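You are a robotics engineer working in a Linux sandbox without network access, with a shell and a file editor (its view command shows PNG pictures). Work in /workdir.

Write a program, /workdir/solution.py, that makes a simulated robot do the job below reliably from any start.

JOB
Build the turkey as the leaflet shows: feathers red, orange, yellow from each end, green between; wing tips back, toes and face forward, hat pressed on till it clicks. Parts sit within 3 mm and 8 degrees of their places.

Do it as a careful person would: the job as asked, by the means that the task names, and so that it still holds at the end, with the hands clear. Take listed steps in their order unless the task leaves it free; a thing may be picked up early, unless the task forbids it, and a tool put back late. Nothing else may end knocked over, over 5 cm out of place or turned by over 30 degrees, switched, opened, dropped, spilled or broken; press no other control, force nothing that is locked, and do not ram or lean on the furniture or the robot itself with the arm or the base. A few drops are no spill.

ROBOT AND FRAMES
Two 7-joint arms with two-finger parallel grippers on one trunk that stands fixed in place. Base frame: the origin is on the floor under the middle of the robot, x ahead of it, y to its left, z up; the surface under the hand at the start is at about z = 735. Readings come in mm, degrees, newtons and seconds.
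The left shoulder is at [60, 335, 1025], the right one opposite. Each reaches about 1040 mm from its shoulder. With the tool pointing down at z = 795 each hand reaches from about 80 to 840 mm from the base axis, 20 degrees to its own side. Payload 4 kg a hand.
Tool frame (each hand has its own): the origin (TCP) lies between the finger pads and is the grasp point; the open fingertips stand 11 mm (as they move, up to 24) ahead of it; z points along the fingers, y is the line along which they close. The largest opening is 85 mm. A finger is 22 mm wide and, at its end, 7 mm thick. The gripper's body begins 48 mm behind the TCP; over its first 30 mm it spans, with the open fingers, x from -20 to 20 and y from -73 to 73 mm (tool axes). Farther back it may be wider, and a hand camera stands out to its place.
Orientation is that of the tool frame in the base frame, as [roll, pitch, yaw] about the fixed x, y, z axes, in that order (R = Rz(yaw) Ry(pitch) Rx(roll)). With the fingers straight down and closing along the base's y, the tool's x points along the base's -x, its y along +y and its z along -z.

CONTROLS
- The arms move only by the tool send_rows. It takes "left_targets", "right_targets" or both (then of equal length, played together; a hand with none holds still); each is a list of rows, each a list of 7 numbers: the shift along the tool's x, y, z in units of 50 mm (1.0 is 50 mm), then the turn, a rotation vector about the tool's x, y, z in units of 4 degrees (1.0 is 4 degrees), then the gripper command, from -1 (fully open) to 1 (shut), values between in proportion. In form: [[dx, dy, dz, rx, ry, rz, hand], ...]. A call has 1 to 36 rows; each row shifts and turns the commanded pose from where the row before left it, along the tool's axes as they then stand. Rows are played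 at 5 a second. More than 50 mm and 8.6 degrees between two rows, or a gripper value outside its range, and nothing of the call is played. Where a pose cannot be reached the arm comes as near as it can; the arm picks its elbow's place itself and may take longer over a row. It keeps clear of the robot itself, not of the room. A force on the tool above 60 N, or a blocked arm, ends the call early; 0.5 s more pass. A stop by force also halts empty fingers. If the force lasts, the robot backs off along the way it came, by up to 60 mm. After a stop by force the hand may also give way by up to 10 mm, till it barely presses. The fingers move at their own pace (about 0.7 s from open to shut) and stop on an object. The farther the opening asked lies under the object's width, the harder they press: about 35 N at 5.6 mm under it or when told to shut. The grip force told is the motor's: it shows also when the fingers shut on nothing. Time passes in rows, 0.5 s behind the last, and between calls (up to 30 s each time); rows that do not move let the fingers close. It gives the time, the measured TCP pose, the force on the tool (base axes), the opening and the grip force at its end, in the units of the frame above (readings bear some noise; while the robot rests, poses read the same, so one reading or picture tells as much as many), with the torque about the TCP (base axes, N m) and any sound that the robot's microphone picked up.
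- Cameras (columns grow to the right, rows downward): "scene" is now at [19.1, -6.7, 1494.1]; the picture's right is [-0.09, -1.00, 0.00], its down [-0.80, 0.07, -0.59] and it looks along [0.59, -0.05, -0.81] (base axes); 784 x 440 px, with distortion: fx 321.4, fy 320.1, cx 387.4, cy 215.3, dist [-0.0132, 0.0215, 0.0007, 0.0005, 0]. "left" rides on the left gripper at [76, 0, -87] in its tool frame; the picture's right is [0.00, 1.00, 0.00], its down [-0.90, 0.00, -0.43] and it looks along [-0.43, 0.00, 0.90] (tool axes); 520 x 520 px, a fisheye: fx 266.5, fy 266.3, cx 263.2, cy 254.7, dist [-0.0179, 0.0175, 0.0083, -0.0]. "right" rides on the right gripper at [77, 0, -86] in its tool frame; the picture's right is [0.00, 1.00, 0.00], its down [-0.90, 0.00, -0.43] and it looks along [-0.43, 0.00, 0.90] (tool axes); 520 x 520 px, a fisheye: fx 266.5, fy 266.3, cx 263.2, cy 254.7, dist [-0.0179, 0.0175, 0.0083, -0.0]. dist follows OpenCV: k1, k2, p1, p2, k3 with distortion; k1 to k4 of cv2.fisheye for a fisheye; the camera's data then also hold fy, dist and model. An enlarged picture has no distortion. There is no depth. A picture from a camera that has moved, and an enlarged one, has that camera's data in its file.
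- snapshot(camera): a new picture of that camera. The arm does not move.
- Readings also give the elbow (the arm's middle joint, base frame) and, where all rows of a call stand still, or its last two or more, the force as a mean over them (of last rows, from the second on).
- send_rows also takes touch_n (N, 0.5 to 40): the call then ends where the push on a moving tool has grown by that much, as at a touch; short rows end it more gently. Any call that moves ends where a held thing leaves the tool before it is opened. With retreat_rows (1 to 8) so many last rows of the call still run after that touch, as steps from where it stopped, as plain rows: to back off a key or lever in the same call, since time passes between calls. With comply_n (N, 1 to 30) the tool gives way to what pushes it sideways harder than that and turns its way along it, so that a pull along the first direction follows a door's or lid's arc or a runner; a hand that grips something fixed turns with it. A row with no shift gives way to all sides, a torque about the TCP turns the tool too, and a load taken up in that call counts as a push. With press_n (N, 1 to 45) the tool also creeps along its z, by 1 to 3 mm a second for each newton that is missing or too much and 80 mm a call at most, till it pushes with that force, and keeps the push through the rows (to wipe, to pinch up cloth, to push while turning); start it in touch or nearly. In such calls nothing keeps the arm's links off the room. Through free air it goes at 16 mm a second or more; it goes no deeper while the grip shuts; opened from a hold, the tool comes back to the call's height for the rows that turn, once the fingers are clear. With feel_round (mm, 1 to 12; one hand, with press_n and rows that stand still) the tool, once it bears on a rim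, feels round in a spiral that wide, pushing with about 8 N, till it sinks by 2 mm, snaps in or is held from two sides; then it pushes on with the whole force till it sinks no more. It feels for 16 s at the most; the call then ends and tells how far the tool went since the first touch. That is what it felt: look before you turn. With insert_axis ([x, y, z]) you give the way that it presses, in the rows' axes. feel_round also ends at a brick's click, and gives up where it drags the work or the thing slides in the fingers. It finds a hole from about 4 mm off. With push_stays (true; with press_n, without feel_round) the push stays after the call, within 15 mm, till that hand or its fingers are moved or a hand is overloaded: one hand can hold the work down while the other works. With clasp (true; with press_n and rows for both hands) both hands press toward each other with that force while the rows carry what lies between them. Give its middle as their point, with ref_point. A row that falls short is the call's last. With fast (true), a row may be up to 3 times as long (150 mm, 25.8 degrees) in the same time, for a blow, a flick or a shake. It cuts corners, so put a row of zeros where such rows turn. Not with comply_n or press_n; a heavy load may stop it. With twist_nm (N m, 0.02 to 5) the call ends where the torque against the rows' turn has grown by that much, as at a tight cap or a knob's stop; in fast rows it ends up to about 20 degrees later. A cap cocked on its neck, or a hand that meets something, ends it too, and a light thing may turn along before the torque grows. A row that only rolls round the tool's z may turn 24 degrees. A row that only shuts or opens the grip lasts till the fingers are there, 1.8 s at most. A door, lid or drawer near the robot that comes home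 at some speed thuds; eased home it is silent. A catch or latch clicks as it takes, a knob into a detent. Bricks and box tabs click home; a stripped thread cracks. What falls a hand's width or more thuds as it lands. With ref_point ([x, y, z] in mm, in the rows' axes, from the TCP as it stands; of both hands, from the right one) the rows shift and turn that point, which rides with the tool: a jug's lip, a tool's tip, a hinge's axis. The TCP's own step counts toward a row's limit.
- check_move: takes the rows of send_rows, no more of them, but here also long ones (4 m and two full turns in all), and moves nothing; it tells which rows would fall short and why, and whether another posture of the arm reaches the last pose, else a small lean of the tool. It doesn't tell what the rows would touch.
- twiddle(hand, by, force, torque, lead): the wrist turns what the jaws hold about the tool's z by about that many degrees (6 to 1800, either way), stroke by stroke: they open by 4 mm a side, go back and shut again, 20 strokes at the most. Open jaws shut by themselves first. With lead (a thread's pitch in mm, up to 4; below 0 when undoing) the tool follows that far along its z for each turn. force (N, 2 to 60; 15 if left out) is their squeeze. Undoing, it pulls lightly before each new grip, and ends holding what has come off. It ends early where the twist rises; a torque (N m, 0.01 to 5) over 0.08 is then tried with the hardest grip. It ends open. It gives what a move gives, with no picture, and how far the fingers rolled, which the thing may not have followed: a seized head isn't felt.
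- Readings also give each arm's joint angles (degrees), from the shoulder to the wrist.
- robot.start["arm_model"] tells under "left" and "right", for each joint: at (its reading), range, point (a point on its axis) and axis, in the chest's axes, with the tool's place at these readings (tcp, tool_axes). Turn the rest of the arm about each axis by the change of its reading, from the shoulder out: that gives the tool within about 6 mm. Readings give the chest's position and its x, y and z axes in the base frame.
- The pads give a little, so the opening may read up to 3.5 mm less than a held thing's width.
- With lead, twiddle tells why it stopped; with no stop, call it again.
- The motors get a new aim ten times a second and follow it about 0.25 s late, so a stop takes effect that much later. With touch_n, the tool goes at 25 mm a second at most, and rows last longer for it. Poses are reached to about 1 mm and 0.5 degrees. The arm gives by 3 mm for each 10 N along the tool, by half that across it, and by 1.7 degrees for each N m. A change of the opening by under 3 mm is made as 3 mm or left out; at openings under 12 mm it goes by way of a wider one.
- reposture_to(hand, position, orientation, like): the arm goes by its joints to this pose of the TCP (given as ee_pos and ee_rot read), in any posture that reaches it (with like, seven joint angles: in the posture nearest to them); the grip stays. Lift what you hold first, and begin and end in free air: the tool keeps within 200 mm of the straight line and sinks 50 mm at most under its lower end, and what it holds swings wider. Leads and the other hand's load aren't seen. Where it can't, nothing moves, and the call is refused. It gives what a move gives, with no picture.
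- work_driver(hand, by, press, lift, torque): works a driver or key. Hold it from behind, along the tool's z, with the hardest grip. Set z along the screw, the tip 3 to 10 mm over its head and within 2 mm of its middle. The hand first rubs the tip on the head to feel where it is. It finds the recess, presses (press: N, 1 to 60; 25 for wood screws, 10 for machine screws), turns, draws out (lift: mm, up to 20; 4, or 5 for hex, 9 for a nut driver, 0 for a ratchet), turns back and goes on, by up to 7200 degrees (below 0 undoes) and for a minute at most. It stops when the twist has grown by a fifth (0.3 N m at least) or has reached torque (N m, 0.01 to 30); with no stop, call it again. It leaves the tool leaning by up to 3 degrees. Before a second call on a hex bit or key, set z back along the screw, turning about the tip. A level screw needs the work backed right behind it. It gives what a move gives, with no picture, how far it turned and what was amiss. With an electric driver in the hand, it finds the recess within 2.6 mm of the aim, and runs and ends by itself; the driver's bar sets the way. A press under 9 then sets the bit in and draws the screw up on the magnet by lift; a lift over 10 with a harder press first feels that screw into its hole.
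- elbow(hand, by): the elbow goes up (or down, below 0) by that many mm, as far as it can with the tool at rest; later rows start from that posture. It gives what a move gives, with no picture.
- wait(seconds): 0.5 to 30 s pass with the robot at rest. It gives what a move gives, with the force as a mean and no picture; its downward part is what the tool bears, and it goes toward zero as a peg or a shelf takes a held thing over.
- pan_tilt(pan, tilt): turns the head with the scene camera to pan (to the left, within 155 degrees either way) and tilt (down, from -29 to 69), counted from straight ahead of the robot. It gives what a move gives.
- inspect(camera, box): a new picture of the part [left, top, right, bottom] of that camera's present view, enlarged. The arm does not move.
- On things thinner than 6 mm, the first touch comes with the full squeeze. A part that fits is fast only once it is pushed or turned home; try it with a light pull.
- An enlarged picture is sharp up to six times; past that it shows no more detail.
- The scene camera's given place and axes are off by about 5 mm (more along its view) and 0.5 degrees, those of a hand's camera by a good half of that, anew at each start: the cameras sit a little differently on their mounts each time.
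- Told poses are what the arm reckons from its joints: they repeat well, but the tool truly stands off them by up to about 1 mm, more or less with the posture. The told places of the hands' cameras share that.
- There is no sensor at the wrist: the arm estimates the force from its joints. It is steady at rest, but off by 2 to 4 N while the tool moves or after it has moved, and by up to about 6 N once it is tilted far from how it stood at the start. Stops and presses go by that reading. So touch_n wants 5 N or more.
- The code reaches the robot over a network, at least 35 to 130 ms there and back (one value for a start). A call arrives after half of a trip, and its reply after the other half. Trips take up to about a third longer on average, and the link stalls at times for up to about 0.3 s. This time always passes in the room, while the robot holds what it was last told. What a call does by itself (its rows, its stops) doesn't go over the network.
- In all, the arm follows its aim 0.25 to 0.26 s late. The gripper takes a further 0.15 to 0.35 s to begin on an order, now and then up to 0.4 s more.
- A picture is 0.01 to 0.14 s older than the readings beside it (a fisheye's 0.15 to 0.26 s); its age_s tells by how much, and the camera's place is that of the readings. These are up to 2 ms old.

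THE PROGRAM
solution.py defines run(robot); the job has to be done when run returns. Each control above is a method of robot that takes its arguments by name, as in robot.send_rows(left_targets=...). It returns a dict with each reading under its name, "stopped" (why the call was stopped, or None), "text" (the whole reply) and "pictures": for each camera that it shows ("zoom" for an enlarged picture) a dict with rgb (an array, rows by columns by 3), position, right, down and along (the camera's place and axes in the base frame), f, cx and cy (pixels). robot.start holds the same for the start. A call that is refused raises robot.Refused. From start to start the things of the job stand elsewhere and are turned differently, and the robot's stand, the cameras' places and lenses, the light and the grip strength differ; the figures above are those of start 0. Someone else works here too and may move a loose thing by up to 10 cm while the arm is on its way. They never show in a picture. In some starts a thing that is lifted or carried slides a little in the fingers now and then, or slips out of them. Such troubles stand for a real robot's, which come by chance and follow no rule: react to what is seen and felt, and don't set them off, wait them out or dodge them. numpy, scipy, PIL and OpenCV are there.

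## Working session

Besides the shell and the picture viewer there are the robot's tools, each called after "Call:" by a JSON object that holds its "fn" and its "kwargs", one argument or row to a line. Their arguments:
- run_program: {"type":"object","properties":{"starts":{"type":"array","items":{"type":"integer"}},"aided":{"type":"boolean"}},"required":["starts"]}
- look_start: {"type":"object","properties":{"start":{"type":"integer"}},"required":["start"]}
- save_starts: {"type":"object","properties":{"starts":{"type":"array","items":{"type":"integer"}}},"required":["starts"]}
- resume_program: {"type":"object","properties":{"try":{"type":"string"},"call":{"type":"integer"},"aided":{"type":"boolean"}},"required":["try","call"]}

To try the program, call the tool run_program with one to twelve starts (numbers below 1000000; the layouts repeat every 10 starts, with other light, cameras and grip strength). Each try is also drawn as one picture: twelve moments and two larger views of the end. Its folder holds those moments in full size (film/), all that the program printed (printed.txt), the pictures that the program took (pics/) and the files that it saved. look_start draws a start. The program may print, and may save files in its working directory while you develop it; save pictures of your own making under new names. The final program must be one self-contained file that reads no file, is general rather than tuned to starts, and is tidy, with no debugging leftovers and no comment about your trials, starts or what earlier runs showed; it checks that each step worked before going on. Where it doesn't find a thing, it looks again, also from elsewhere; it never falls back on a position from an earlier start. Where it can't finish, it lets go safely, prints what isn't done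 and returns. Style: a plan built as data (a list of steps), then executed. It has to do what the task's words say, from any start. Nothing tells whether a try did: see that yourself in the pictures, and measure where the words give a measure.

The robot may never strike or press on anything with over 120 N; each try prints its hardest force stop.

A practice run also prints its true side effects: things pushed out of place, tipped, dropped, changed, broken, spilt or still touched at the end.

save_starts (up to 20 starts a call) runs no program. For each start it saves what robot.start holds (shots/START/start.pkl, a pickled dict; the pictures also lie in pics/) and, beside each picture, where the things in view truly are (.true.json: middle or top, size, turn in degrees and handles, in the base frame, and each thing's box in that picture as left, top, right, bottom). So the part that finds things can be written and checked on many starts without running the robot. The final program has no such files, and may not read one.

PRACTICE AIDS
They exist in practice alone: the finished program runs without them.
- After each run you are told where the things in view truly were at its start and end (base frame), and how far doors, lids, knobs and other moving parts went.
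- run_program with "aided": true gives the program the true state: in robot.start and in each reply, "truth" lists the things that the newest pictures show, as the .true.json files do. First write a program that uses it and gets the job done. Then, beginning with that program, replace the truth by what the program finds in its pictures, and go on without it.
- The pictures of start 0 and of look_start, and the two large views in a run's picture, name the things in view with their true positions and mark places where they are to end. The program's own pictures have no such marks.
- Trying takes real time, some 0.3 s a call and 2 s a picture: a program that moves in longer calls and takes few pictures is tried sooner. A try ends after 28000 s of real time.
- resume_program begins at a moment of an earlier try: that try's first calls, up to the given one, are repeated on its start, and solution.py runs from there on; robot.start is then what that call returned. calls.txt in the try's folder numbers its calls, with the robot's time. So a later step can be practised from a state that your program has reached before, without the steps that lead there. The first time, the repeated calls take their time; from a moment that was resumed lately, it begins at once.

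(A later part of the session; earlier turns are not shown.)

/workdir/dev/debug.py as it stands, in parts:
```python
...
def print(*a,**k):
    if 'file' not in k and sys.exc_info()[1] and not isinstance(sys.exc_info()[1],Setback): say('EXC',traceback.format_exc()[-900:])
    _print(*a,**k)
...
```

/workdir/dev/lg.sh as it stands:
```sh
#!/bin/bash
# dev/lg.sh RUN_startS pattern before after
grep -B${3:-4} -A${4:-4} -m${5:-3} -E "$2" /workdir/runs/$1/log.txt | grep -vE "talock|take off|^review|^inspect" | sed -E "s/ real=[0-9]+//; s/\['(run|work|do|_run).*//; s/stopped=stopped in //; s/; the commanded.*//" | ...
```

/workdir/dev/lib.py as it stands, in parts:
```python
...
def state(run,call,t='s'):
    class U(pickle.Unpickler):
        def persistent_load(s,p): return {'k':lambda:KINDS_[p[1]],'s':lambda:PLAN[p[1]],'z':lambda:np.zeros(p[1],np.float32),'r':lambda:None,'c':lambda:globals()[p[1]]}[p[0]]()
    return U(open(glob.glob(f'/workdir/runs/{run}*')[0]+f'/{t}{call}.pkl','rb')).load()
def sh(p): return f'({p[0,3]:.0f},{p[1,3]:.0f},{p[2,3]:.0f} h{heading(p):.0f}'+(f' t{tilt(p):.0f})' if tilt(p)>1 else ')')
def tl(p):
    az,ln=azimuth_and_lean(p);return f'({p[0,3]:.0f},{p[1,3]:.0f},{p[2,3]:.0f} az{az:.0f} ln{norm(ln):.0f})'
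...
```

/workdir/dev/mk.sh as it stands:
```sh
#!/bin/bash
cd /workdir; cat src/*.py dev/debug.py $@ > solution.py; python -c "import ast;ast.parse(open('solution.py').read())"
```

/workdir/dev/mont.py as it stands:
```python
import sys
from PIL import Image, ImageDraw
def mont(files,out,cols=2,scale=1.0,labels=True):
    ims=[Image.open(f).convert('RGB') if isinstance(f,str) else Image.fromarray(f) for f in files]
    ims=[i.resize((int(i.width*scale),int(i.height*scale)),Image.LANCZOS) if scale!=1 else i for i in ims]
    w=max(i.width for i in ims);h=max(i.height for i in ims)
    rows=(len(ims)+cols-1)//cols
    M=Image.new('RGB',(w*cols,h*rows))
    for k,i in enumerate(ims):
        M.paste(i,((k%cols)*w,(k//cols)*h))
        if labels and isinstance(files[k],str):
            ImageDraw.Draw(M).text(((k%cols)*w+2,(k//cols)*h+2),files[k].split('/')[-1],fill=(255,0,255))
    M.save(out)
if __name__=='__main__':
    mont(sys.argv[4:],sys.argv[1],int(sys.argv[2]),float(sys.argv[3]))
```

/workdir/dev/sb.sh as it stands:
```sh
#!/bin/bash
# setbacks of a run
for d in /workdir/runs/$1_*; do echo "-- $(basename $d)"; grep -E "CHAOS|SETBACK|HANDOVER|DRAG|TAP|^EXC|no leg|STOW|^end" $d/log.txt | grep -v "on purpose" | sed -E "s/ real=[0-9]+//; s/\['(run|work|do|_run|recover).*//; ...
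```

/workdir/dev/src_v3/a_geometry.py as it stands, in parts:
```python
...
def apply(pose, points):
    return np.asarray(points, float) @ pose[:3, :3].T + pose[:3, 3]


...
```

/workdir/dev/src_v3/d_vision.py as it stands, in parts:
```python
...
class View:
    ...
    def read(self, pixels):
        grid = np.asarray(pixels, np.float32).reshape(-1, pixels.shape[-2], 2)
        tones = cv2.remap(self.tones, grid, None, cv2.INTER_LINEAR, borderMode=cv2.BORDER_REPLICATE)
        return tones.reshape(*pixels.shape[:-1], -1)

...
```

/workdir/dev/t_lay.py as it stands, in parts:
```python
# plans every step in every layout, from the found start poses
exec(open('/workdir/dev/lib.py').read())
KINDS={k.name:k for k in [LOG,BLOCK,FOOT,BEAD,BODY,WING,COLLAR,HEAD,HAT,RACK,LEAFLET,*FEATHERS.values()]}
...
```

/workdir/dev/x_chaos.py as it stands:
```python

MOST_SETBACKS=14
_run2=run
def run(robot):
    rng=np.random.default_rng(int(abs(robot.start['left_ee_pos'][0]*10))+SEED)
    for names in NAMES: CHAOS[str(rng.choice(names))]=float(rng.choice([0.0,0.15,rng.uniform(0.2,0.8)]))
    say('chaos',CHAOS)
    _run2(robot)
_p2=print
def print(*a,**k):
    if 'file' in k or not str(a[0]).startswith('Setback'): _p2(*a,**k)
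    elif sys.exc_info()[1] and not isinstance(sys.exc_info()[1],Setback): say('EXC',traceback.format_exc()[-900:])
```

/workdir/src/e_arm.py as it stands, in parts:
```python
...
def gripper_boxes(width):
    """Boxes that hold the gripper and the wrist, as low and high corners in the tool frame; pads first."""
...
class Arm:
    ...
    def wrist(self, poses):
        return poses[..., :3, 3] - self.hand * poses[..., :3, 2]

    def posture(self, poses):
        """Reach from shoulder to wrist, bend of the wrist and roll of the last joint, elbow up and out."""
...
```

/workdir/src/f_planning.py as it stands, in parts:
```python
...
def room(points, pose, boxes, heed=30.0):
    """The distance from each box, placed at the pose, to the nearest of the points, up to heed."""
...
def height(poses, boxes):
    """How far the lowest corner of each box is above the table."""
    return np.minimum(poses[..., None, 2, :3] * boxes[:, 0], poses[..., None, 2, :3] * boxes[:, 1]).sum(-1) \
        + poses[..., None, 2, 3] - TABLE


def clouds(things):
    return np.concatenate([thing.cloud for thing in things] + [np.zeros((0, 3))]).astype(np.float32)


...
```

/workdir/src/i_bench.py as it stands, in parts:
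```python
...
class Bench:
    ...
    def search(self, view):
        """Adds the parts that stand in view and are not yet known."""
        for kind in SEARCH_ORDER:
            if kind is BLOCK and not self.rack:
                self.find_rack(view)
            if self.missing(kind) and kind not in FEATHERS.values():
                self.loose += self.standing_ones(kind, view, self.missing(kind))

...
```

Call:
{"fn": "run_program", "kwargs": {
  "starts": [11,15,17,18]
}}

```text
start 11: the program ran to its end; ended at 1310 s after 580 calls; force stops 0; side effects: none; picture: runs/026_start11/film.png
truly, at the start (base frame, mm): log slice middle [632.0, 39.0, 768.0], turned -80.0 degrees; tail block middle [797.0, 352.0, 789.0], turned -90.0 degrees; tail feather middle [479.0, 272.0, 788.0], turned -119.0 degrees; tail feather middle [517.0, 225.0, 788.0], turned -119.0 degrees; tail feather middle [458.0, 233.0, 788.0], turned -119.0 degrees; tail feather middle [496.0, 187.0, 788.0], turned -119.0 degrees; tail feather middle [560.0, 303.0, 788.0], turned -119.0 degrees; tail feather middle [500.0, 310.0, 788.0], turned -119.0 degrees; tail feather middle [538.0, 264.0, 788.0], turned -119.0 degrees; turkey foot middle [574.0, -118.0, 740.0], turned -126.0 degrees; leg bead middle [501.0, -34.0, 744.0], turned -157.0 degrees; turkey wing middle [721.0, -130.0, 751.0], turned 151.0 degrees; turkey foot middle [584.0, -236.0, 740.0], turned -150.0 degrees; leg bead middle [608.0, -351.0, 744.0], turned -167.0 degrees; turkey wing middle [502.0, -182.0, 751.0], turned 126.0 degrees; turkey body middle [470.0, 85.0, 774.0], turned 22.0 degrees
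truly, at the end (base frame, mm): log slice middle [429.0, -90.0, 768.0], turned -117.0 degrees; tail block middle [469.0, -112.0, 799.0], turned -117.0 degrees; tail feather middle [507.0, -39.0, 831.0], turned 63.0 degrees; tail feather middle [441.0, -168.0, 859.0], turned -117.0 degrees; tail feather middle [453.0, -143.0, 878.0], turned 63.0 degrees; tail feather middle [469.0, -112.0, 885.0], turned 62.0 degrees; tail feather middle [485.0, -81.0, 878.0], turned 63.0 degrees; tail feather middle [498.0, -56.0, 859.0], turned 63.0 degrees; tail feather middle [432.0, -184.0, 831.0], turned -117.0 degrees; turkey foot middle [409.0, -61.0, 762.0], turned -117.0 degrees; leg bead middle [420.0, -66.0, 776.0], turned -88.0 degrees; turkey wing middle [408.0, -118.0, 812.0], turned -28.0 degrees; turkey foot middle [393.0, -92.0, 762.0], turned -116.0 degrees; leg bead middle [405.0, -97.0, 776.0], turned 28.0 degrees; turkey wing middle [440.0, -56.0, 812.0], turned -28.0 degrees; turkey body middle [413.0, -81.0, 824.0], turned -118.0 degrees
The turkey is built.

start 15: the program ran to its end; ended at 1472 s after 634 calls; force stops 0; side effects: none; picture: runs/026_start15/film.png
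truly, at the start (base frame, mm): log slice middle [718.0, -160.0, 768.0], turned -176.0 degrees; tail block middle [800.0, 181.0, 789.0], turned -80.0 degrees; tail feather middle [669.0, 150.0, 788.0], turned -102.0 degrees; tail feather middle [719.0, 117.0, 788.0], turned -102.0 degrees; tail feather middle [660.0, 107.0, 788.0], turned -102.0 degrees; tail feather middle [710.0, 74.0, 788.0], turned -102.0 degrees; tail feather middle [737.0, 203.0, 788.0], turned -102.0 degrees; tail feather middle [678.0, 193.0, 788.0], turned -102.0 degrees; tail feather middle [728.0, 160.0, 788.0], turned -102.0 degrees; turkey foot middle [754.0, -422.0, 740.0], turned 59.0 degrees; leg bead middle [689.0, -576.0, 744.0], turned 149.0 degrees; turkey wing middle [946.0, -366.0, 751.0], turned -154.0 degrees; turkey foot middle [753.0, -354.0, 740.0], turned 150.0 degrees; leg bead middle [826.0, -376.0, 744.0], turned 143.0 degrees; turkey wing middle [662.0, -397.0, 751.0], turned 90.0 degrees; turkey body middle [564.0, 67.0, 774.0], turned 63.0 degrees
truly, at the end (base frame, mm): log slice middle [469.0, 51.0, 768.0], turned -99.0 degrees; tail block middle [515.0, 44.0, 799.0], turned -99.0 degrees; tail feather middle [501.0, -37.0, 831.0], turned 81.0 degrees; tail feather middle [504.0, -18.0, 859.0], turned 81.0 degrees; tail feather middle [521.0, 78.0, 878.0], turned 81.0 degrees; tail feather middle [515.0, 43.0, 885.0], turned -99.0 degrees; tail feather middle [509.0, 9.0, 878.0], turned -99.0 degrees; tail feather middle [524.0, 106.0, 859.0], turned 81.0 degrees; tail feather middle [528.0, 124.0, 831.0], turned 81.0 degrees; turkey foot middle [436.0, 40.0, 762.0], turned 80.0 degrees; leg bead middle [448.0, 37.0, 776.0], turned -105.0 degrees; turkey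 wing middle [459.0, 17.0, 812.0], turned -9.0 degrees; turkey foot middle [441.0, 72.0, 762.0], turned -100.0 degrees; leg bead middle [454.0, 71.0, 776.0], turned 140.0 degrees; turkey wing middle [469.0, 87.0, 812.0], turned -9.0 degrees; turkey body middle [452.0, 54.0, 824.0], turned -99.0 degrees
The turkey is built.

start 17: the program ran to its end; ended at 1347 s after 583 calls; force stops 0; side effects: none; picture: runs/026_start17/film.png
truly, at the start (base frame, mm): log slice middle [674.0, -44.0, 768.0], turned -116.0 degrees; tail block middle [816.0, 284.0, 789.0], turned -96.0 degrees; tail feather middle [582.0, 208.0, 788.0], turned -107.0 degrees; tail feather middle [629.0, 171.0, 788.0], turned -107.0 degrees; tail feather middle [569.0, 166.0, 788.0], turned -107.0 degrees; tail feather middle [617.0, 129.0, 788.0], turned -107.0 degrees; tail feather middle [654.0, 256.0, 788.0], turned -107.0 degrees; tail feather middle [594.0, 250.0, 788.0], turned -107.0 degrees; tail feather middle [642.0, 213.0, 788.0], turned -107.0 degrees; turkey foot middle [736.0, -291.0, 740.0], turned -61.0 degrees; leg bead middle [758.0, -224.0, 744.0], turned -167.0 degrees; turkey wing middle [888.0, -271.0, 751.0], turned 53.0 degrees; turkey foot middle [678.0, -215.0, 740.0], turned -139.0 degrees; leg bead middle [424.0, -143.0, 744.0], turned -169.0 degrees; turkey wing middle [603.0, -378.0, 751.0], turned -94.0 degrees; turkey body middle [589.0, -233.0, 774.0], turned 37.0 degrees
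truly, at the end (base frame, mm): log slice middle [451.0, -112.0, 768.0], turned -119.0 degrees; tail block middle [491.0, -134.0, 799.0], turned 62.0 degrees; tail feather middle [452.0, -206.0, 831.0], turned 62.0 degrees; tail feather middle [461.0, -189.0, 859.0], turned 62.0 degrees; tail feather middle [474.0, -165.0, 878.0], turned 62.0 degrees; tail feather middle [491.0, -134.0, 885.0], turned -118.0 degrees; tail feather middle [507.0, -103.0, 878.0], turned -118.0 degrees; tail feather middle [520.0, -78.0, 859.0], turned -118.0 degrees; tail feather middle [530.0, -62.0, 831.0], turned -118.0 degrees; turkey foot middle [415.0, -112.0, 762.0], turned -118.0 degrees; leg bead middle [427.0, -118.0, 776.0], turned 147.0 degrees; turkey wing middle [463.0, -78.0, 812.0], turned -29.0 degrees; turkey foot middle [432.0, -82.0, 762.0], turned -119.0 degrees; leg bead middle [443.0, -89.0, 776.0], turned -10.0 degrees; turkey wing middle [429.0, -140.0, 812.0], turned -29.0 degrees; turkey body middle [436.0, -103.0, 824.0], turned -119.0 degrees
The turkey is built.

start 18: the program ran to its end; ended at 1532 s after 665 calls; force stops 0; side effects: none; picture: runs/026_start18/film.png
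truly, at the start (base frame, mm): log slice middle [715.0, -49.0, 768.0], turned 83.0 degrees; tail block middle [790.0, 184.0, 789.0], turned -101.0 degrees; tail feather middle [602.0, 164.0, 788.0], turned -84.0 degrees; tail feather middle [660.0, 148.0, 788.0], turned -84.0 degrees; tail feather middle [607.0, 120.0, 788.0], turned -84.0 degrees; tail feather middle [665.0, 105.0, 788.0], turned -84.0 degrees; tail feather middle [650.0, 236.0, 788.0], turned -84.0 degrees; tail feather middle [597.0, 208.0, 788.0], turned -84.0 degrees; tail feather middle [655.0, 192.0, 788.0], turned -84.0 degrees; turkey foot middle [903.0, -475.0, 740.0], turned 166.0 degrees; leg bead middle [925.0, -390.0, 744.0], turned -139.0 degrees; turkey wing middle [837.0, -110.0, 751.0], turned -75.0 degrees; turkey foot middle [607.0, -272.0, 740.0], turned 107.0 degrees; leg bead middle [493.0, -124.0, 744.0], turned 166.0 degrees; turkey wing middle [723.0, -323.0, 751.0], turned -25.0 degrees; turkey body middle [498.0, -283.0, 774.0], turned 4.0 degrees
truly, at the end (base frame, mm): log slice middle [509.0, -107.0, 768.0], turned -117.0 degrees; tail block middle [551.0, -128.0, 799.0], turned -117.0 degrees; tail feather middle [514.0, -201.0, 831.0], turned 63.0 degrees; tail feather middle [522.0, -184.0, 859.0], turned 63.0 degrees; tail feather middle [535.0, -159.0, 878.0], turned 63.0 degrees; tail feather middle [551.0, -128.0, 885.0], turned -117.0 degrees; tail feather middle [567.0, -97.0, 878.0], turned 63.0 degrees; tail feather middle [579.0, -72.0, 859.0], turned -117.0 degrees; tail feather middle [587.0, -55.0, 831.0], turned 63.0 degrees; turkey foot middle [489.0, -78.0, 762.0], turned -117.0 degrees; leg bead middle [485.0, -115.0, 776.0], turned 83.0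 degrees; turkey wing middle [489.0, -135.0, 812.0], turned -26.0 degrees; turkey foot middle [474.0, -108.0, 762.0], turned -117.0 degrees; leg bead middle [501.0, -84.0, 776.0], turned -121.0 degrees; turkey wing middle [520.0, -72.0, 812.0], turned -26.0 degrees; turkey body middle [493.0, -98.0, 824.0], turned -116.0 degrees
The turkey is built.
```

```bash
cd /workdir && dev/sb.sh 026; cat dev/fin.py; python dev/fin.py 026 2 4
```

```text
-- 026_start11
 tail block slipped out of the fingers call 69 ;  HANDOVER;CHAOS (508,300,868 az-126 ln20);CHAOS (592,-250,853 az-60 ln0);CHAOS (690,-146,799 az-173 ln9);CHAOS (754,-246,826 az136 ln13);end call 580;
-- 026_start15
CHAOS (659,95,859 az78 ln14);CHAOS (506,-251,846 az-47 ln0); foot has shifted too far in the fingers call 292 ; body slipped out of the fingers call 381 ;CHAOS (915,-365,797 az48 ln39);  STOW left [55.8, 64.9, 19.5, 133.9, 17.9, -87.0, -11.9];CHAOS (609,-446,789 az-167 ln0);end call 634;
-- 026_start17
CHAOS (594,246,908 az74 ln20);CHAOS (425,74,866 az-125 ln5);CHAOS (622,-313,798 az-81 ln10); wing has shifted too far in the fingers call 395 ;CHAOS (699,-341,791 az-154 ln3);end call 583;
-- 026_start18
CHAOS (596,204,909 az-83 ln20); jaws did not shut squarely on the foot call 246 ;CHAOS (692,-331,890 az-6 ln30);CHAOS (812,-86,816 az-73 ln45); wing is not where it was seen call 438 ;CHAOS (493,-349,784 az-11 ln0);end call 665;
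# final inspection views of runs: python dev/fin.py 022 -> dev/m.png
exec(open('/workdir/dev/see.py').read().split("if __name__")[0])
import re,os
ims=[]
for d in sorted(glob.glob(f'/workdir/runs/{sys.argv[1]}_*')):
    m=re.findall(r'inspect v (\d+)',open(d+'/log.txt').read())
    if not m: continue
    views,scene,marked,_=load(os.path.basename(d),int(m[-1]))
    for v in views[:int(sys.argv[2]) if len(sys.argv)>2 else 1]:
        c=v.project(apply(marked[0].pose,(0,0,85)));k=v.scale_at(marked[0].middle)*135
        M=np.array([[160/k,0,160-c[0]*160/k],[0,160/k,160-c[1]*160/k]])
        im=cv2.warpAffine(rgb_of(v),M,(320,320),flags=cv2.INTER_AREA);cv2.putText(im,d.split('start')[1],(4,16),0,0.6,(255,0,0),2);ims.append(im)
mont(ims,'/workdir/dev/m.png',int(sys.argv[3]) if len(sys.argv)>3 else 5,1)
```

View /workdir/dev/m.png

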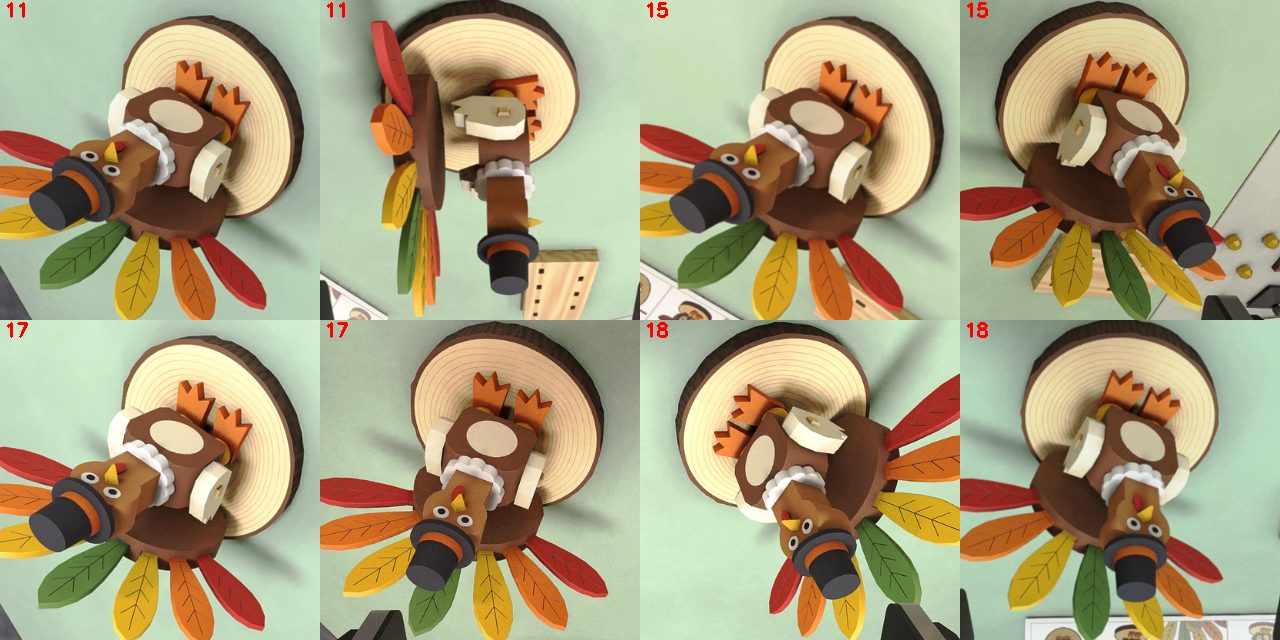

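```bash
cd /workdir && cp -r src dev/src_v4 && sed -i 's/float(rng.choice(\[0.0,0.15,rng.uniform(0.2,0.8)\]))/float(rng.uniform(*SHARE))/' dev/x_chaos.py && cat > dev/x_1.py <<'EOF'
SEED=4;SHARE=(0.55,0.95);NAMES=[['tail block','feather 1','feather 7','feather 2','feather 6','feather 3','feather 5','feather 4'],['right foot','left foot','right bead','left bead','body'],['right wing','left wing','collar','head','hat','hat']]
EOF
dev/mk.sh dev/x_chaos.py dev/x_1.py
```

```text
(no output)
```

Call:
{"fn": "run_program", "kwargs": {
  "starts": [12,13,16,19]
}}

```text
start 12: the program ran to its end; ended at 1317 s after 558 calls; force stops 1, the hardest at 90 N; side effects: none; picture: runs/027_start12/film.png
truly, at the start (base frame, mm): log slice middle [668.0, 42.0, 768.0], turned 82.0 degrees; tail block middle [745.0, 223.0, 789.0], turned -74.0 degrees; tail feather middle [573.0, 281.0, 788.0], turned -97.0 degrees; tail feather middle [626.0, 253.0, 788.0], turned -97.0 degrees; tail feather middle [568.0, 237.0, 788.0], turned -97.0 degrees; tail feather middle [621.0, 209.0, 788.0], turned -97.0 degrees; tail feather middle [637.0, 340.0, 788.0], turned -97.0 degrees; tail feather middle [578.0, 325.0, 788.0], turned -97.0 degrees; tail feather middle [631.0, 296.0, 788.0], turned -97.0 degrees; turkey foot middle [471.0, -155.0, 740.0], turned -178.0 degrees; leg bead middle [536.0, -147.0, 744.0], turned 1.0 degrees; turkey wing middle [794.0, -288.0, 751.0], turned -21.0 degrees; turkey foot middle [679.0, -256.0, 740.0], turned 62.0 degrees; leg bead middle [917.0, -130.0, 744.0], turned 69.0 degrees; turkey wing middle [692.0, -339.0, 751.0], turned 44.0 degrees; turkey body middle [613.0, -146.0, 774.0], turned -110.0 degrees
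truly, at the end (base frame, mm): log slice middle [470.0, -109.0, 768.0], turned -118.0 degrees; tail block middle [510.0, -131.0, 799.0], turned -118.0 degrees; tail feather middle [472.0, -203.0, 831.0], turned 62.0 degrees; tail feather middle [481.0, -187.0, 859.0], turned 62.0 degrees; tail feather middle [494.0, -162.0, 878.0], turned 62.0 degrees; tail feather middle [510.0, -131.0, 885.0], turned 62.0 degrees; tail feather middle [527.0, -100.0, 878.0], turned -118.0 degrees; tail feather middle [540.0, -75.0, 859.0], turned -118.0 degrees; tail feather middle [548.0, -59.0, 831.0], turned -118.0 degrees; turkey foot middle [451.0, -79.0, 762.0], turned -118.0 degrees; leg bead middle [462.0, -85.0, 776.0], turned 70.0 degrees; turkey wing middle [794.0, -288.0, 751.0], turned -21.0 degrees; turkey foot middle [435.0, -109.0, 762.0], turned -118.0 degrees; leg bead middle [1039.0, -154.0, 744.0], turned -21.0 degrees; turkey wing middle [692.0, -339.0, 751.0], turned 44.0 degrees; turkey body middle [613.0, -146.0, 774.0], turned -110.0 degrees
Not done: left bead, body, right wing, left wing, collar, head, hat.

start 13: the program ran to its end; ended at 2324 s after 915 calls; force stops 0; side effects: none; picture: runs/027_start13/film.png
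truly, at the start (base frame, mm): log slice middle [630.0, 51.0, 768.0], turned -85.0 degrees; tail block middle [717.0, 340.0, 789.0], turned -83.0 degrees; tail feather middle [586.0, 251.0, 788.0], turned -74.0 degrees; tail feather middle [646.0, 245.0, 788.0], turned -74.0 degrees; tail feather middle [598.0, 208.0, 788.0], turned -74.0 degrees; tail feather middle [658.0, 202.0, 788.0], turned -74.0 degrees; tail feather middle [622.0, 329.0, 788.0], turned -74.0 degrees; tail feather middle [574.0, 293.0, 788.0], turned -74.0 degrees; tail feather middle [634.0, 287.0, 788.0], turned -74.0 degrees; turkey foot middle [707.0, -242.0, 740.0], turned 76.0 degrees; leg bead middle [858.0, -145.0, 744.0], turned 132.0 degrees; turkey wing middle [466.0, 20.0, 751.0], turned -153.0 degrees; turkey foot middle [803.0, -236.0, 740.0], turned 166.0 degrees; leg bead middle [607.0, -257.0, 744.0], turned -143.0 degrees; turkey wing middle [551.0, -274.0, 751.0], turned 118.0 degrees; turkey body middle [737.0, -367.0, 774.0], turned -147.0 degrees
truly, at the end (base frame, mm): log slice middle [409.0, -68.0, 768.0], turned -115.0 degrees; tail block middle [450.0, -88.0, 799.0], turned -115.0 degrees; tail feather middle [484.0, -15.0, 831.0], turned 65.0 degrees; tail feather middle [424.0, -146.0, 859.0], turned -115.0 degrees; tail feather middle [435.0, -120.0, 878.0], turned 65.0 degrees; tail feather middle [448.0, -88.0, 885.0], turned -115.0 degrees; tail feather middle [465.0, -57.0, 878.0], turned -115.0 degrees; tail feather middle [477.0, -31.0, 859.0], turned -115.0 degrees; tail feather middle [415.0, -162.0, 831.0], turned -115.0 degrees; turkey foot middle [373.0, -71.0, 762.0], turned -115.0 degrees; turkey wing middle [419.0, -34.0, 812.0], turned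 -26.0 degrees; turkey foot middle [388.0, -40.0, 762.0], turned -114.0 degrees; leg bead middle [400.0, -46.0, 776.0], turned -52.0 degrees; turkey wing middle [388.0, -97.0, 812.0], turned -26.0 degrees; turkey body middle [392.0, -60.0, 824.0], turned -116.0 degrees; frilled collar middle [393.0, -60.0, 845.0], turned -116.0 degrees
Stopped: the hat is nowhere to be seen.
Not done: hat.

start 16: the program ran to its end; ended at 1607 s after 681 calls; force stops 0; side effects: none; picture: runs/027_start16/film.png
truly, at the start (base frame, mm): log slice middle [605.0, -3.0, 768.0], turned -89.0 degrees; tail block middle [710.0, 287.0, 789.0], turned -72.0 degrees; tail feather middle [525.0, 206.0, 788.0], turned -108.0 degrees; tail feather middle [571.0, 168.0, 788.0], turned -108.0 degrees; tail feather middle [511.0, 164.0, 788.0], turned -108.0 degrees; tail feather middle [557.0, 126.0, 788.0], turned -108.0 degrees; tail feather middle [598.0, 251.0, 788.0], turned -108.0 degrees; tail feather middle [538.0, 248.0, 788.0], turned -108.0 degrees; tail feather middle [585.0, 209.0, 788.0], turned -108.0 degrees; turkey foot middle [593.0, -143.0, 740.0], turned -25.0 degrees; leg bead middle [364.0, -98.0, 744.0], turned -54.0 degrees; turkey wing middle [508.0, -134.0, 751.0], turned 155.0 degrees; turkey foot middle [471.0, -462.0, 740.0], turned -169.0 degrees; leg bead middle [650.0, -159.0, 744.0], turned 167.0 degrees; turkey wing middle [577.0, -348.0, 751.0], turned -112.0 degrees; turkey body middle [343.0, -206.0, 774.0], turned -44.0 degrees
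truly, at the end (base frame, mm): log slice middle [409.0, -110.0, 768.0], turned -120.0 degrees; tail block middle [448.0, -132.0, 799.0], turned -120.0 degrees; tail feather middle [408.0, -203.0, 831.0], turned -120.0 degrees; tail feather middle [418.0, -188.0, 859.0], turned -120.0 degrees; tail feather middle [430.0, -162.0, 878.0], turned 60.0 degrees; tail feather middle [448.0, -132.0, 885.0], turned -120.0 degrees; tail feather middle [466.0, -102.0, 878.0], turned 60.0 degrees; tail feather middle [481.0, -79.0, 859.0], turned -120.0 degrees; tail feather middle [489.0, -62.0, 831.0], turned 60.0 degrees; turkey foot middle [390.0, -80.0, 762.0], turned -118.0 degrees; leg bead middle [401.0, -86.0, 776.0], turned 28.0 degrees; turkey wing middle [421.0, -76.0, 812.0], turned -30.0 degrees; turkey foot middle [373.0, -109.0, 762.0], turned -120.0 degrees; leg bead middle [384.0, -116.0, 776.0], turned -125.0 degrees; turkey wing middle [386.0, -138.0, 812.0], turned -30.0 degrees; turkey body middle [393.0, -101.0, 824.0], turned -120.0 degrees
The turkey is built.

start 19: the program ran to its end; ended at 1061 s after 423 calls; force stops 0; side effects: turkey foot1 is still touched; picture: runs/027_start19/film.png
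truly, at the start (base frame, mm): log slice middle [582.0, 61.0, 768.0], turned -87.0 degrees; tail block middle [727.0, 315.0, 789.0], turned -45.0 degrees; tail feather middle [535.0, 297.0, 788.0], turned -73.0 degrees; tail feather middle [595.0, 293.0, 788.0], turned -73.0 degrees; tail feather middle [549.0, 255.0, 788.0], turned -73.0 degrees; tail feather middle [609.0, 251.0, 788.0], turned -73.0 degrees; tail feather middle [569.0, 377.0, 788.0], turned -73.0 degrees; tail feather middle [522.0, 339.0, 788.0], turned -73.0 degrees; tail feather middle [582.0, 335.0, 788.0], turned -73.0 degrees; turkey foot middle [750.0, 60.0, 740.0], turned -151.0 degrees; leg bead middle [584.0, -233.0, 744.0], turned -170.0 degrees; turkey wing middle [637.0, -193.0, 751.0], turned -86.0 degrees; turkey foot middle [730.0, -198.0, 740.0], turned 141.0 degrees; leg bead middle [776.0, -275.0, 744.0], turned 112.0 degrees; turkey wing middle [601.0, -307.0, 751.0], turned -148.0 degrees; turkey body middle [521.0, -104.0, 774.0], turned 8.0 degrees
truly, at the end (base frame, mm): log slice middle [390.0, -29.0, 768.0], turned -110.0 degrees; tail block middle [433.0, -45.0, 799.0], turned 70.0 degrees; tail feather middle [405.0, -121.0, 831.0], turned -110.0 degrees; tail feather middle [412.0, -104.0, 859.0], turned -110.0 degrees; tail feather middle [421.0, -78.0, 878.0], turned 70.0 degrees; tail feather middle [433.0, -45.0, 885.0], turned -110.0 degrees; tail feather middle [445.0, -11.0, 878.0], turned -110.0 degrees; tail feather middle [454.0, 15.0, 859.0], turned -110.0 degrees; tail feather middle [461.0, 32.0, 831.0], turned -110.0 degrees; turkey foot middle [367.0, -2.0, 762.0], turned -110.0 degrees; leg bead middle [584.0, -233.0, 744.0], turned -170.0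 degrees; turkey wing middle [637.0, -193.0, 751.0], turned -86.0 degrees; turkey foot middle [144.0, 10.0, 745.0], turned -118.0 degrees; leg bead middle [776.0, -275.0, 744.0], turned 112.0 degrees; turkey wing middle [601.0, -307.0, 751.0], turned -148.0 degrees; turkey body middle [521.0, -104.0, 774.0], turned 8.0 degrees
Stopped: the left foot is nowhere to be seen.
Not done: left foot, right bead, left bead, body, right wing, left wing, collar, head, hat.
```

```bash
cd /workdir; dev/sb.sh 027 22; dev/lg.sh 027_start12 "stopped=.*(force|block)" 3 3 8 | grep -B5 -A3 -vE "changed by as much|^ leg|locate|measure|push short|misfit|^==|^--|guesses|examine|RECOVER" | head -50
```

```text
-- 027_start12
 right arm met something call 47 ; log slice is not where it was seen call 61 ;CHAOS (534,-0,978 az-118 ln12);  HANDOVER; bead slipped out of the fingers call 338 ; right arm met something call 366 ; jaws did not shut squarely on the bead call 388 ;  STOW right [20.0, 75.7, 14.5, 52.3, -50.0, -8.7, 21.6]; no leg bead (1033,-166,735 h14) cpu=15; bead can't be got at where it lies call 405 ; no leg bead (1041,-155,735 h-3) cpu=14; bead can't be got at where it lies call 425 ; no leg bead (1040,-155,735 h-1) cpu=15; bead can't be got at where it lies call 447 ; no leg bead (1041,-154,735 h-0) cpu=15; bead can't be got at where it lies call 469 ; no leg bead (1041,-155,735 h14) cpu=15; bead can't be got at where it lies call 491 ; no leg bead (1041,-155,735 h-2) cpu=14; bead can't be got at where it lies call 512 ; no leg bead (1040,-154,735 h1) cpu=14; bead can't be got at where it lies call 534 ;
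-- 027_start13
 red feather has shifted too far in the fingers call 69 ; red feather is not where it was seen call 90 ;CHAOS (515,73,922 az75 ln15);  HANDOVER; no leg orange feather (535,299,739 h12 t90) cpu=4;  DRAG left (545,247,765 az0 ln8) [ -20.8 -118.2    0. ];  HANDOVER;CHAOS (483,33,947 az-25 ln0); foot slipped out of the fingers call 344 ; foot slipped out of the fingers call 378 ; foot has shifted too far in the fingers call 430 ; foot has shifted too far in the fingers call 459 ; foot has shifted too far in the fingers call 486 ; head slipped out of the fingers call 659 ;CHAOS (403,-66,989 az-86 ln0); right arm fell short call 870 ;  STOW right [-175.0, -78.4, -86.3, 64.2, -111.5, 86.5, -8.3];EXC Traceback (most recent call last):;end call 915;
-- 027_start16
 yellow feather slipped out of the fingers call 200 ;CHAOS (549,-126,858 az90 ln3);  HANDOVER; yellow feather slipped out of the fingers call 276 ;  HANDOVER;  STOW left [83.2, 64.9, 77.9, 126.5, 44.7, -48.9, 149.4];CHAOS (399,-110,1046 az-30 ln10);CHAOS (520,-173,989 az-44 ln0); hat slipped out of the fingers call 630 ;end call 681;
-- 027_start19
CHAOS (467,211,935 az70 ln23);  HANDOVER;CHAOS (369,-42,966 az-20 ln1); right arm fell short call 356 ;  STOW right [175.2, -70.8, 92.5, 78.8, 71.7, 100.2, 25.6];EXC Traceback (most recent call last):;end call 423;
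SETBACK the right arm met something call 47 t=103 
RECOVER call 47 t=103
  PUT DOWN right call 47 t=103
    call 50 send_rows row 14 (right hand): the force on the tool changed by as much as was asked
== log slice call 59 t=121
 leg log slice (425,-375,735 h-90) -> (470,-110,735 h-118) r c=0.6 w=42 (407,-375,783 az180 ln10) (454,-101,783 az152 ln10) cpu=0 call 59
--
== left bead call 362 t=797
 leg bead (1033,-166,736 h13) -> (575,-300,735 h-0) r c=18.4 w=22.1 (1016,-167,763 az-175 ln61) (575,-317,762 az-90 ln60) cpu=4 call 362
  locate v66 bead (1033,-166,735 h11) moved [-0.2 -0.2 -0.8] 2deg s=0.76 r=0.66 
    call 366 send_rows row 10 (right hand): the arm was blocked (forearm on something outside)
SETBACK the right arm met something call 366 t=815 
RECOVER call 366 t=815
--
== left bead call 382 t=849
 leg bead (1033,-166,735 h11) -> (575,-300,735 h-0) r c=18.5 w=22.1 (1016,-164,762 az169 ln61) (575,-317,762 az-90 ln60) cpu=4 call 382
  locate v69 bead (1033,-166,735 h14) moved [ 0.1  0.  -0. ] 3deg s=0.73 r=0.66 
    call 387 send_rows row 1 (right hand): the force on the tool passed its limit at 90 N (the readings are from after the 
SETBACK the jaws did not shut squarely on the bead call 388 t=871 
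RECOVER call 388 t=871
  STOW right [20.0, 75.7, 14.5, 52.3, -50.0, -8.7, 21.6]
```

```bash
cd /workdir && cat > dev/t_dbg.py <<'EOF'
exec(open('/workdir/dev/lib.py').read())
import re,os
for d in sorted(glob.glob('runs/02[5-7]_*')):
    L=open(d+'/log.txt').read().split('\n');leg=None
    for i,l in enumerate(L):
        if l.startswith(' leg'): leg=l
        m=re.match(r'SETBACK the (.*) (slipped|has twisted).* call (\d+)',l)
        if m and os.path.exists(f'{d}/r{m[3]}.pkl'):
            B=state(d[5:],int(m[3]),'r');a=[a for a in B.arms if not a.parked]
            row=re.search(r'row (\d+)',L[i-1]);ex=[x for x in L[i:i+60] if 'examine' in x and 'None' not in x][:1]
            print(d[5:],m[1],'row',row and row[1],re.sub(r' c=.*? w',' w',leg[leg.index('('):]).split(' cpu')[0][:110],'at',[tl(x.pose) for x in a],'->',ex and ex[0].split('->')[1].split(')')[0])
EOF
python dev/t_dbg.py | cut -c1-240
```

```text
025_start12 log slice row 12 (668,35,735 h82) -> (410,-50,735 h-112) l w=42 (686,33,783 az172 ln10) (393,-43,783 az-22 ln10) at ['(592,13,816 az111 ln4)'] -> []
026_start11 tail block row 8 (803,342,735 h89) -> tail block l w=24 (801,341,825 az-92 ln9) (472,-111,835 az63 ln5) at ['(750,258,850 az-140 ln5)'] ->  (793,322,747 h55 t90
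026_start15 body row 4 (447,-155,735 h63) -> body r w=12 (447,-155,817 az153 ln0) (452,55,867 az-9 ln0) at ['(446,-156,923 az152 ln0)'] ->  (436,-179,756 h65 t56
027_start12 bead row 21 (916,-139,735 h12) -> left bead r w=22.1 (909,-142,768 az27 ln35) (446,-108,800 az-88 ln35) at ['(748,-76,914 az131 ln18)'] ->  (1033,-166,736 h13
027_start13 foot row 12 (567,-8,735 h-117) -> (625,62,735 h-0) l w=22.0 (569,-9,762 az153 ln0) (625,64,761 az-90 ln0) at ['(595,26,816 az-152 ln0)'] ->  (588,7,735 h-87
027_start13 foot row 15 (588,7,735 h-87) -> (625,62,735 h-0) l w=22.0 (590,7,761 az-177 ln0) (625,64,761 az-90 ln0) at ['(623,61,796 az-95 ln0)'] ->  (618,54,736 h-17
027_start13 head row 18 (615,-183,735 h143) -> head r w=38 (615,-183,781 az-127 ln0) (393,-61,895 az-26 ln0) at ['(624,36,806 az-26 ln1)'] ->  (614,81,748 h-7 t79
027_start16 yellow feather row 27 (596,252,740 h-108) -> feather 5 l w=6 (597,253,818 az-108 ln10) (470,-96,906 az60 ln12) at ['(584,-96,857 az81 ln12)'] ->  (607,-70,738 h-169 t90
027_start16 yellow feather row 11 (607,-70,738 h-169 t90) -> feather 5 rl w=12.0 (606,-62,761 az-79 ln0) (469,-97,907 az60 ln2) at ['(594,-56,861 az116 ln22)'] ->  (577,-141,738 h164 t90
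027_start16 hat row 25 (641,-14,755 h-138 t109) -> (625,-125,735 h0) r w=25.5 (610,-2,766 az-6 ln46) (625,-147,762 az-90 ln65) at ['(673,-62,802 az-90 ln65)'] ->  (693,-14,755 h124 t108
```

```bash
cd /workdir && python dev/see.py 027_start12 "66" 2 0.8 raw; cat > dev/t_dbg.py <<'EOF'
exec(open('/workdir/dev/lib.py').read())
for c in (366,388):
    B=state('027_start12',c,'r');a=B.arms[1];r=a.link.reply
    print(tl(a.pose),r['right_elbow'],a.wrist(a.pose),r['right_joint angles'],a.force,a.width,a.posture(a.pose))
    L=B.bench.leaflet;print('leaflet',sh(L.pose),apply(L.pose,[(-211,0,0),(211,0,0)]))
    for t in B.bench.things:
        d=room(clouds([t]),a.pose,gripper_boxes(36),60)
        e=cKDTree(t.cloud).query(np.linspace(r['right_elbow'],a.wrist(a.pose),20))[0].min()
        if d.min()<60 or e<110: print('  ',t.kind.name,d.min(),d.argmin(),e)
    print(height(a.pose,gripper_boxes(0)).min(),height(a.pose,gripper_boxes(36)).min())
EOF
python dev/t_dbg.py
```

```text
(1006,-166,769 az-177 ln61) [434.9, -140.1, 1009.0] [ 736.41 -143.97  919.83] [28.1, 91.4, 62.7, 32.3, -55.1, 14.1, -5.1] [ 2.2 -1.  -1.3] 47.3 (np.float64(709.323848825691), np.float64(22.91380358315707), np.float64(78.63761583615049))
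leaflet (833,135,736 h-90) [[833.82 346.28 736.16]
 [831.27 -75.71 735.76]]
   leaflet 29.763931 14 188.5198151296722
   head 42.168156 10 279.19262507929017
   bead 8.192154 1 333.44486154696324
   yellow feather 60.0 0 76.94368961823692
   green feather 60.0 0 50.924445761632896
   yellow feather 60.0 0 76.96447709264132
11.857550037488409 10.182377142261316
(1010,-162,765 az172 ln61) [446.0, -162.0, 1028.0] [ 739.41 -164.29  914.9 ] [24.5, 89.0, 48.6, 32.9, -62.4, 8.9, 2.0] [ 1.2 -1.  -0.5] 47.3 (np.float64(707.9025573811832), np.float64(16.844011544436846), np.float64(93.89872441680642))
leaflet (833,135,736 h-90) [[833.82 346.28 736.16]
 [831.27 -75.71 735.76]]
   leaflet 44.58837 11 192.77816140775505
   head 41.77169 10 264.1584976071302
   bead 3.3451583 0 327.76594869697175
   yellow feather 60.0 0 86.43528207500772
   green feather 60.0 0 70.95326180313957
   yellow feather 60.0 0 100.20538272025588
8.440875762687142 6.765377818189677
```

View /workdir/dev/m.png

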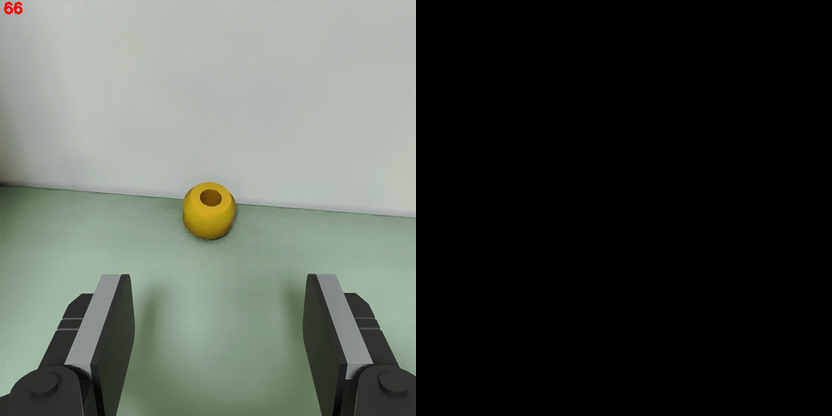

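```bash
cd /workdir && sed -n '/CHAOS drop at (483/,/== right bead/p' runs/027_start13/log.txt | grep -vE "talock|^review|^inspect|guesses|RECOVER|PUT DOWN|take off" | sed -E "s/ real=[0-9]+//; s/\['(run|work|do|_run).*//; s/stopped=stopped in //; s/; the commanded.*//; s/ cpu=.*//" | cut -c1-140 | head -48
```

```text
CHAOS drop at (483,33,947 az-25 ln0)
    call 311 send_rows stopped=None ['heard: thud']
SETBACK the foot was dropped on purpose call 311 t=697 
 examine v 59 foot (537,-6,768 h79 t90) -> (567,-8,735 h-117) 0.59 call 335 t=744
== left foot call 335 t=744
 leg foot (567,-8,735 h-117) -> (625,62,735 h-0) l c=0.2 w=22.0 (569,-9,762 az153 ln0) (625,64,761 az-90 ln0)
  locate v60 foot (567,-8,735 h-117) moved [-0.5  0.6 -0.1] 0deg s=0.79 r=0.63 
    call 343 send_rows row 12 (left hand): the held thing left the tool
SETBACK the foot slipped out of the fingers call 344 t=775 
 examine v 64 foot (590,4,735 h15) -> (588,7,735 h-87) 0.61 call 369 t=828
== right foot call 369 t=828
 leg foot (588,7,735 h-87) -> (625,62,735 h-0) l c=0.2 w=22.0 (590,7,761 az-177 ln0) (625,64,761 az-90 ln0)
  locate v65 foot (587,7,735 h-87) moved [-1.   0.   0.1] 0deg s=0.82 r=0.65 
    call 377 send_rows row 15 (left hand): the held thing left the tool
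SETBACK the foot slipped out of the fingers call 378 t=857 
 examine v 69 foot (621,52,735 h-18) -> (618,54,736 h-17) 0.60 call 403 t=908
== left foot call 403 t=908
 leg foot (618,54,736 h-17) -> left foot l c=0.5 w=22.0 (619,56,762 az73 ln0) (388,-80,790 az-25 ln0)
  locate v70 foot (619,54,735 h-17) moved [ 0.4  0.4 -0.6] 0deg s=0.68 r=0.55 
  measure v71 part [ 0.2 -0.3 -0.4 -0.3 -0.3  0.3] s=0.54/0.61 log [-0.7  1.2 -0.4  0.3] s=0.86/0.87
  push short=-1.8 F=[0.2 1.3 0.2] w=21.9 off=[ 0.3 -0.3  1.8  0.2 -0.   0.1]
  measure v72 part [ 0.6  0.3  1.4  0.5  0.3 -0.6] s=0.71/0.62 log [ 0.6  0.1 -0.3  0.2] s=0.79/0.82
  misfit [-0.1  0.4  1. ]
== right foot call 418 t=942
 leg foot (800,-249,735 h166) -> right foot r c=6.0 w=22.0 (798,-251,763 az-104 ln7) (403,-50,791 az-25 ln0)
  locate v73 foot (800,-249,735 h166) moved [ 0.1 -0.4 -0. ] 0deg s=0.71 r=0.63 
  measure v74 part [ 0.1  0.1  1.2  7.1 -0.8  0.7] s=0.55/0.49 log [ 0.5 -0.9 -0.  -0.1] s=0.85/0.78
SETBACK the foot has shifted too far in the fingers call 430 t=976 
== right foot call 449 t=1031
 leg foot (450,-364,735 h-0) -> right foot r c=1.1 w=22.0 (450,-362,761 az90 ln0) (402,-48,790 az-25 ln0)
  locate v77 foot (450,-364,735 h0) moved [-0.8 -0.1 -0. ] 0deg s=0.68 r=0.54 
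  measure v78 part [ 2.  -0.1  1.9  0.  -7.   0.4] s=0.55/0.46 log [ 0.6  0.8 -0.1  0.1] s=0.84/0.77
SETBACK the foot has shifted too far in the fingers call 459 t=1063 
== right foot call 477 t=1112
 leg foot (460,-381,735 h-120) -> right foot r c=1.0 w=22.0 (462,-382,761 az-30 ln0) (403,-48,791 az-25 ln0)
  locate v81 foot (461,-381,735 h-120) moved [ 0.2  0.1 -0.1] 0deg s=0.71 r=0.60 
  measure v82 part [ 1.6 -0.2  0.1 -0.  -4.8  0.5] s=0.54/0.49 log [ 0.8  0.8 -0.4  0.2] s=0.82/0.77
SETBACK the foot has shifted too far in the fingers call 486 t=1135 
== right foot call 505 t=1183
 leg foot (462,-382,735 h-120) -> right foot r c=1.0 w=22.0 (463,-383,761 az-30 ln0) (402,-48,791 az-25 ln0)
  locate v85 foot (461,-381,735 h-120) moved [-0.5  0.5 -0.1] 0deg s=0.70 r=0.60 
  measure v86 part [-0.4 -0.2 -1.1  0.1 -1.   0.3] s=0.50/0.44 log [ 0.5  0.8 -0.4  0.3] s=0.83/0.78
  push short=-1.7 F=[ 1.3  0.8 -0.3] w=22.4 off=[ 0.7  0.8  1.7 -0.1  0.4 -0.2]
  measure v87 part [ 0.7  0.1  1.   0.7 -0.1  0.4] s=0.65/0.67 log [-0.1 -1.1 -0.4 -0.4] s=0.81/0.75
  misfit [-0.4  0.2  1.1]
== right bead call 520 t=1218
```

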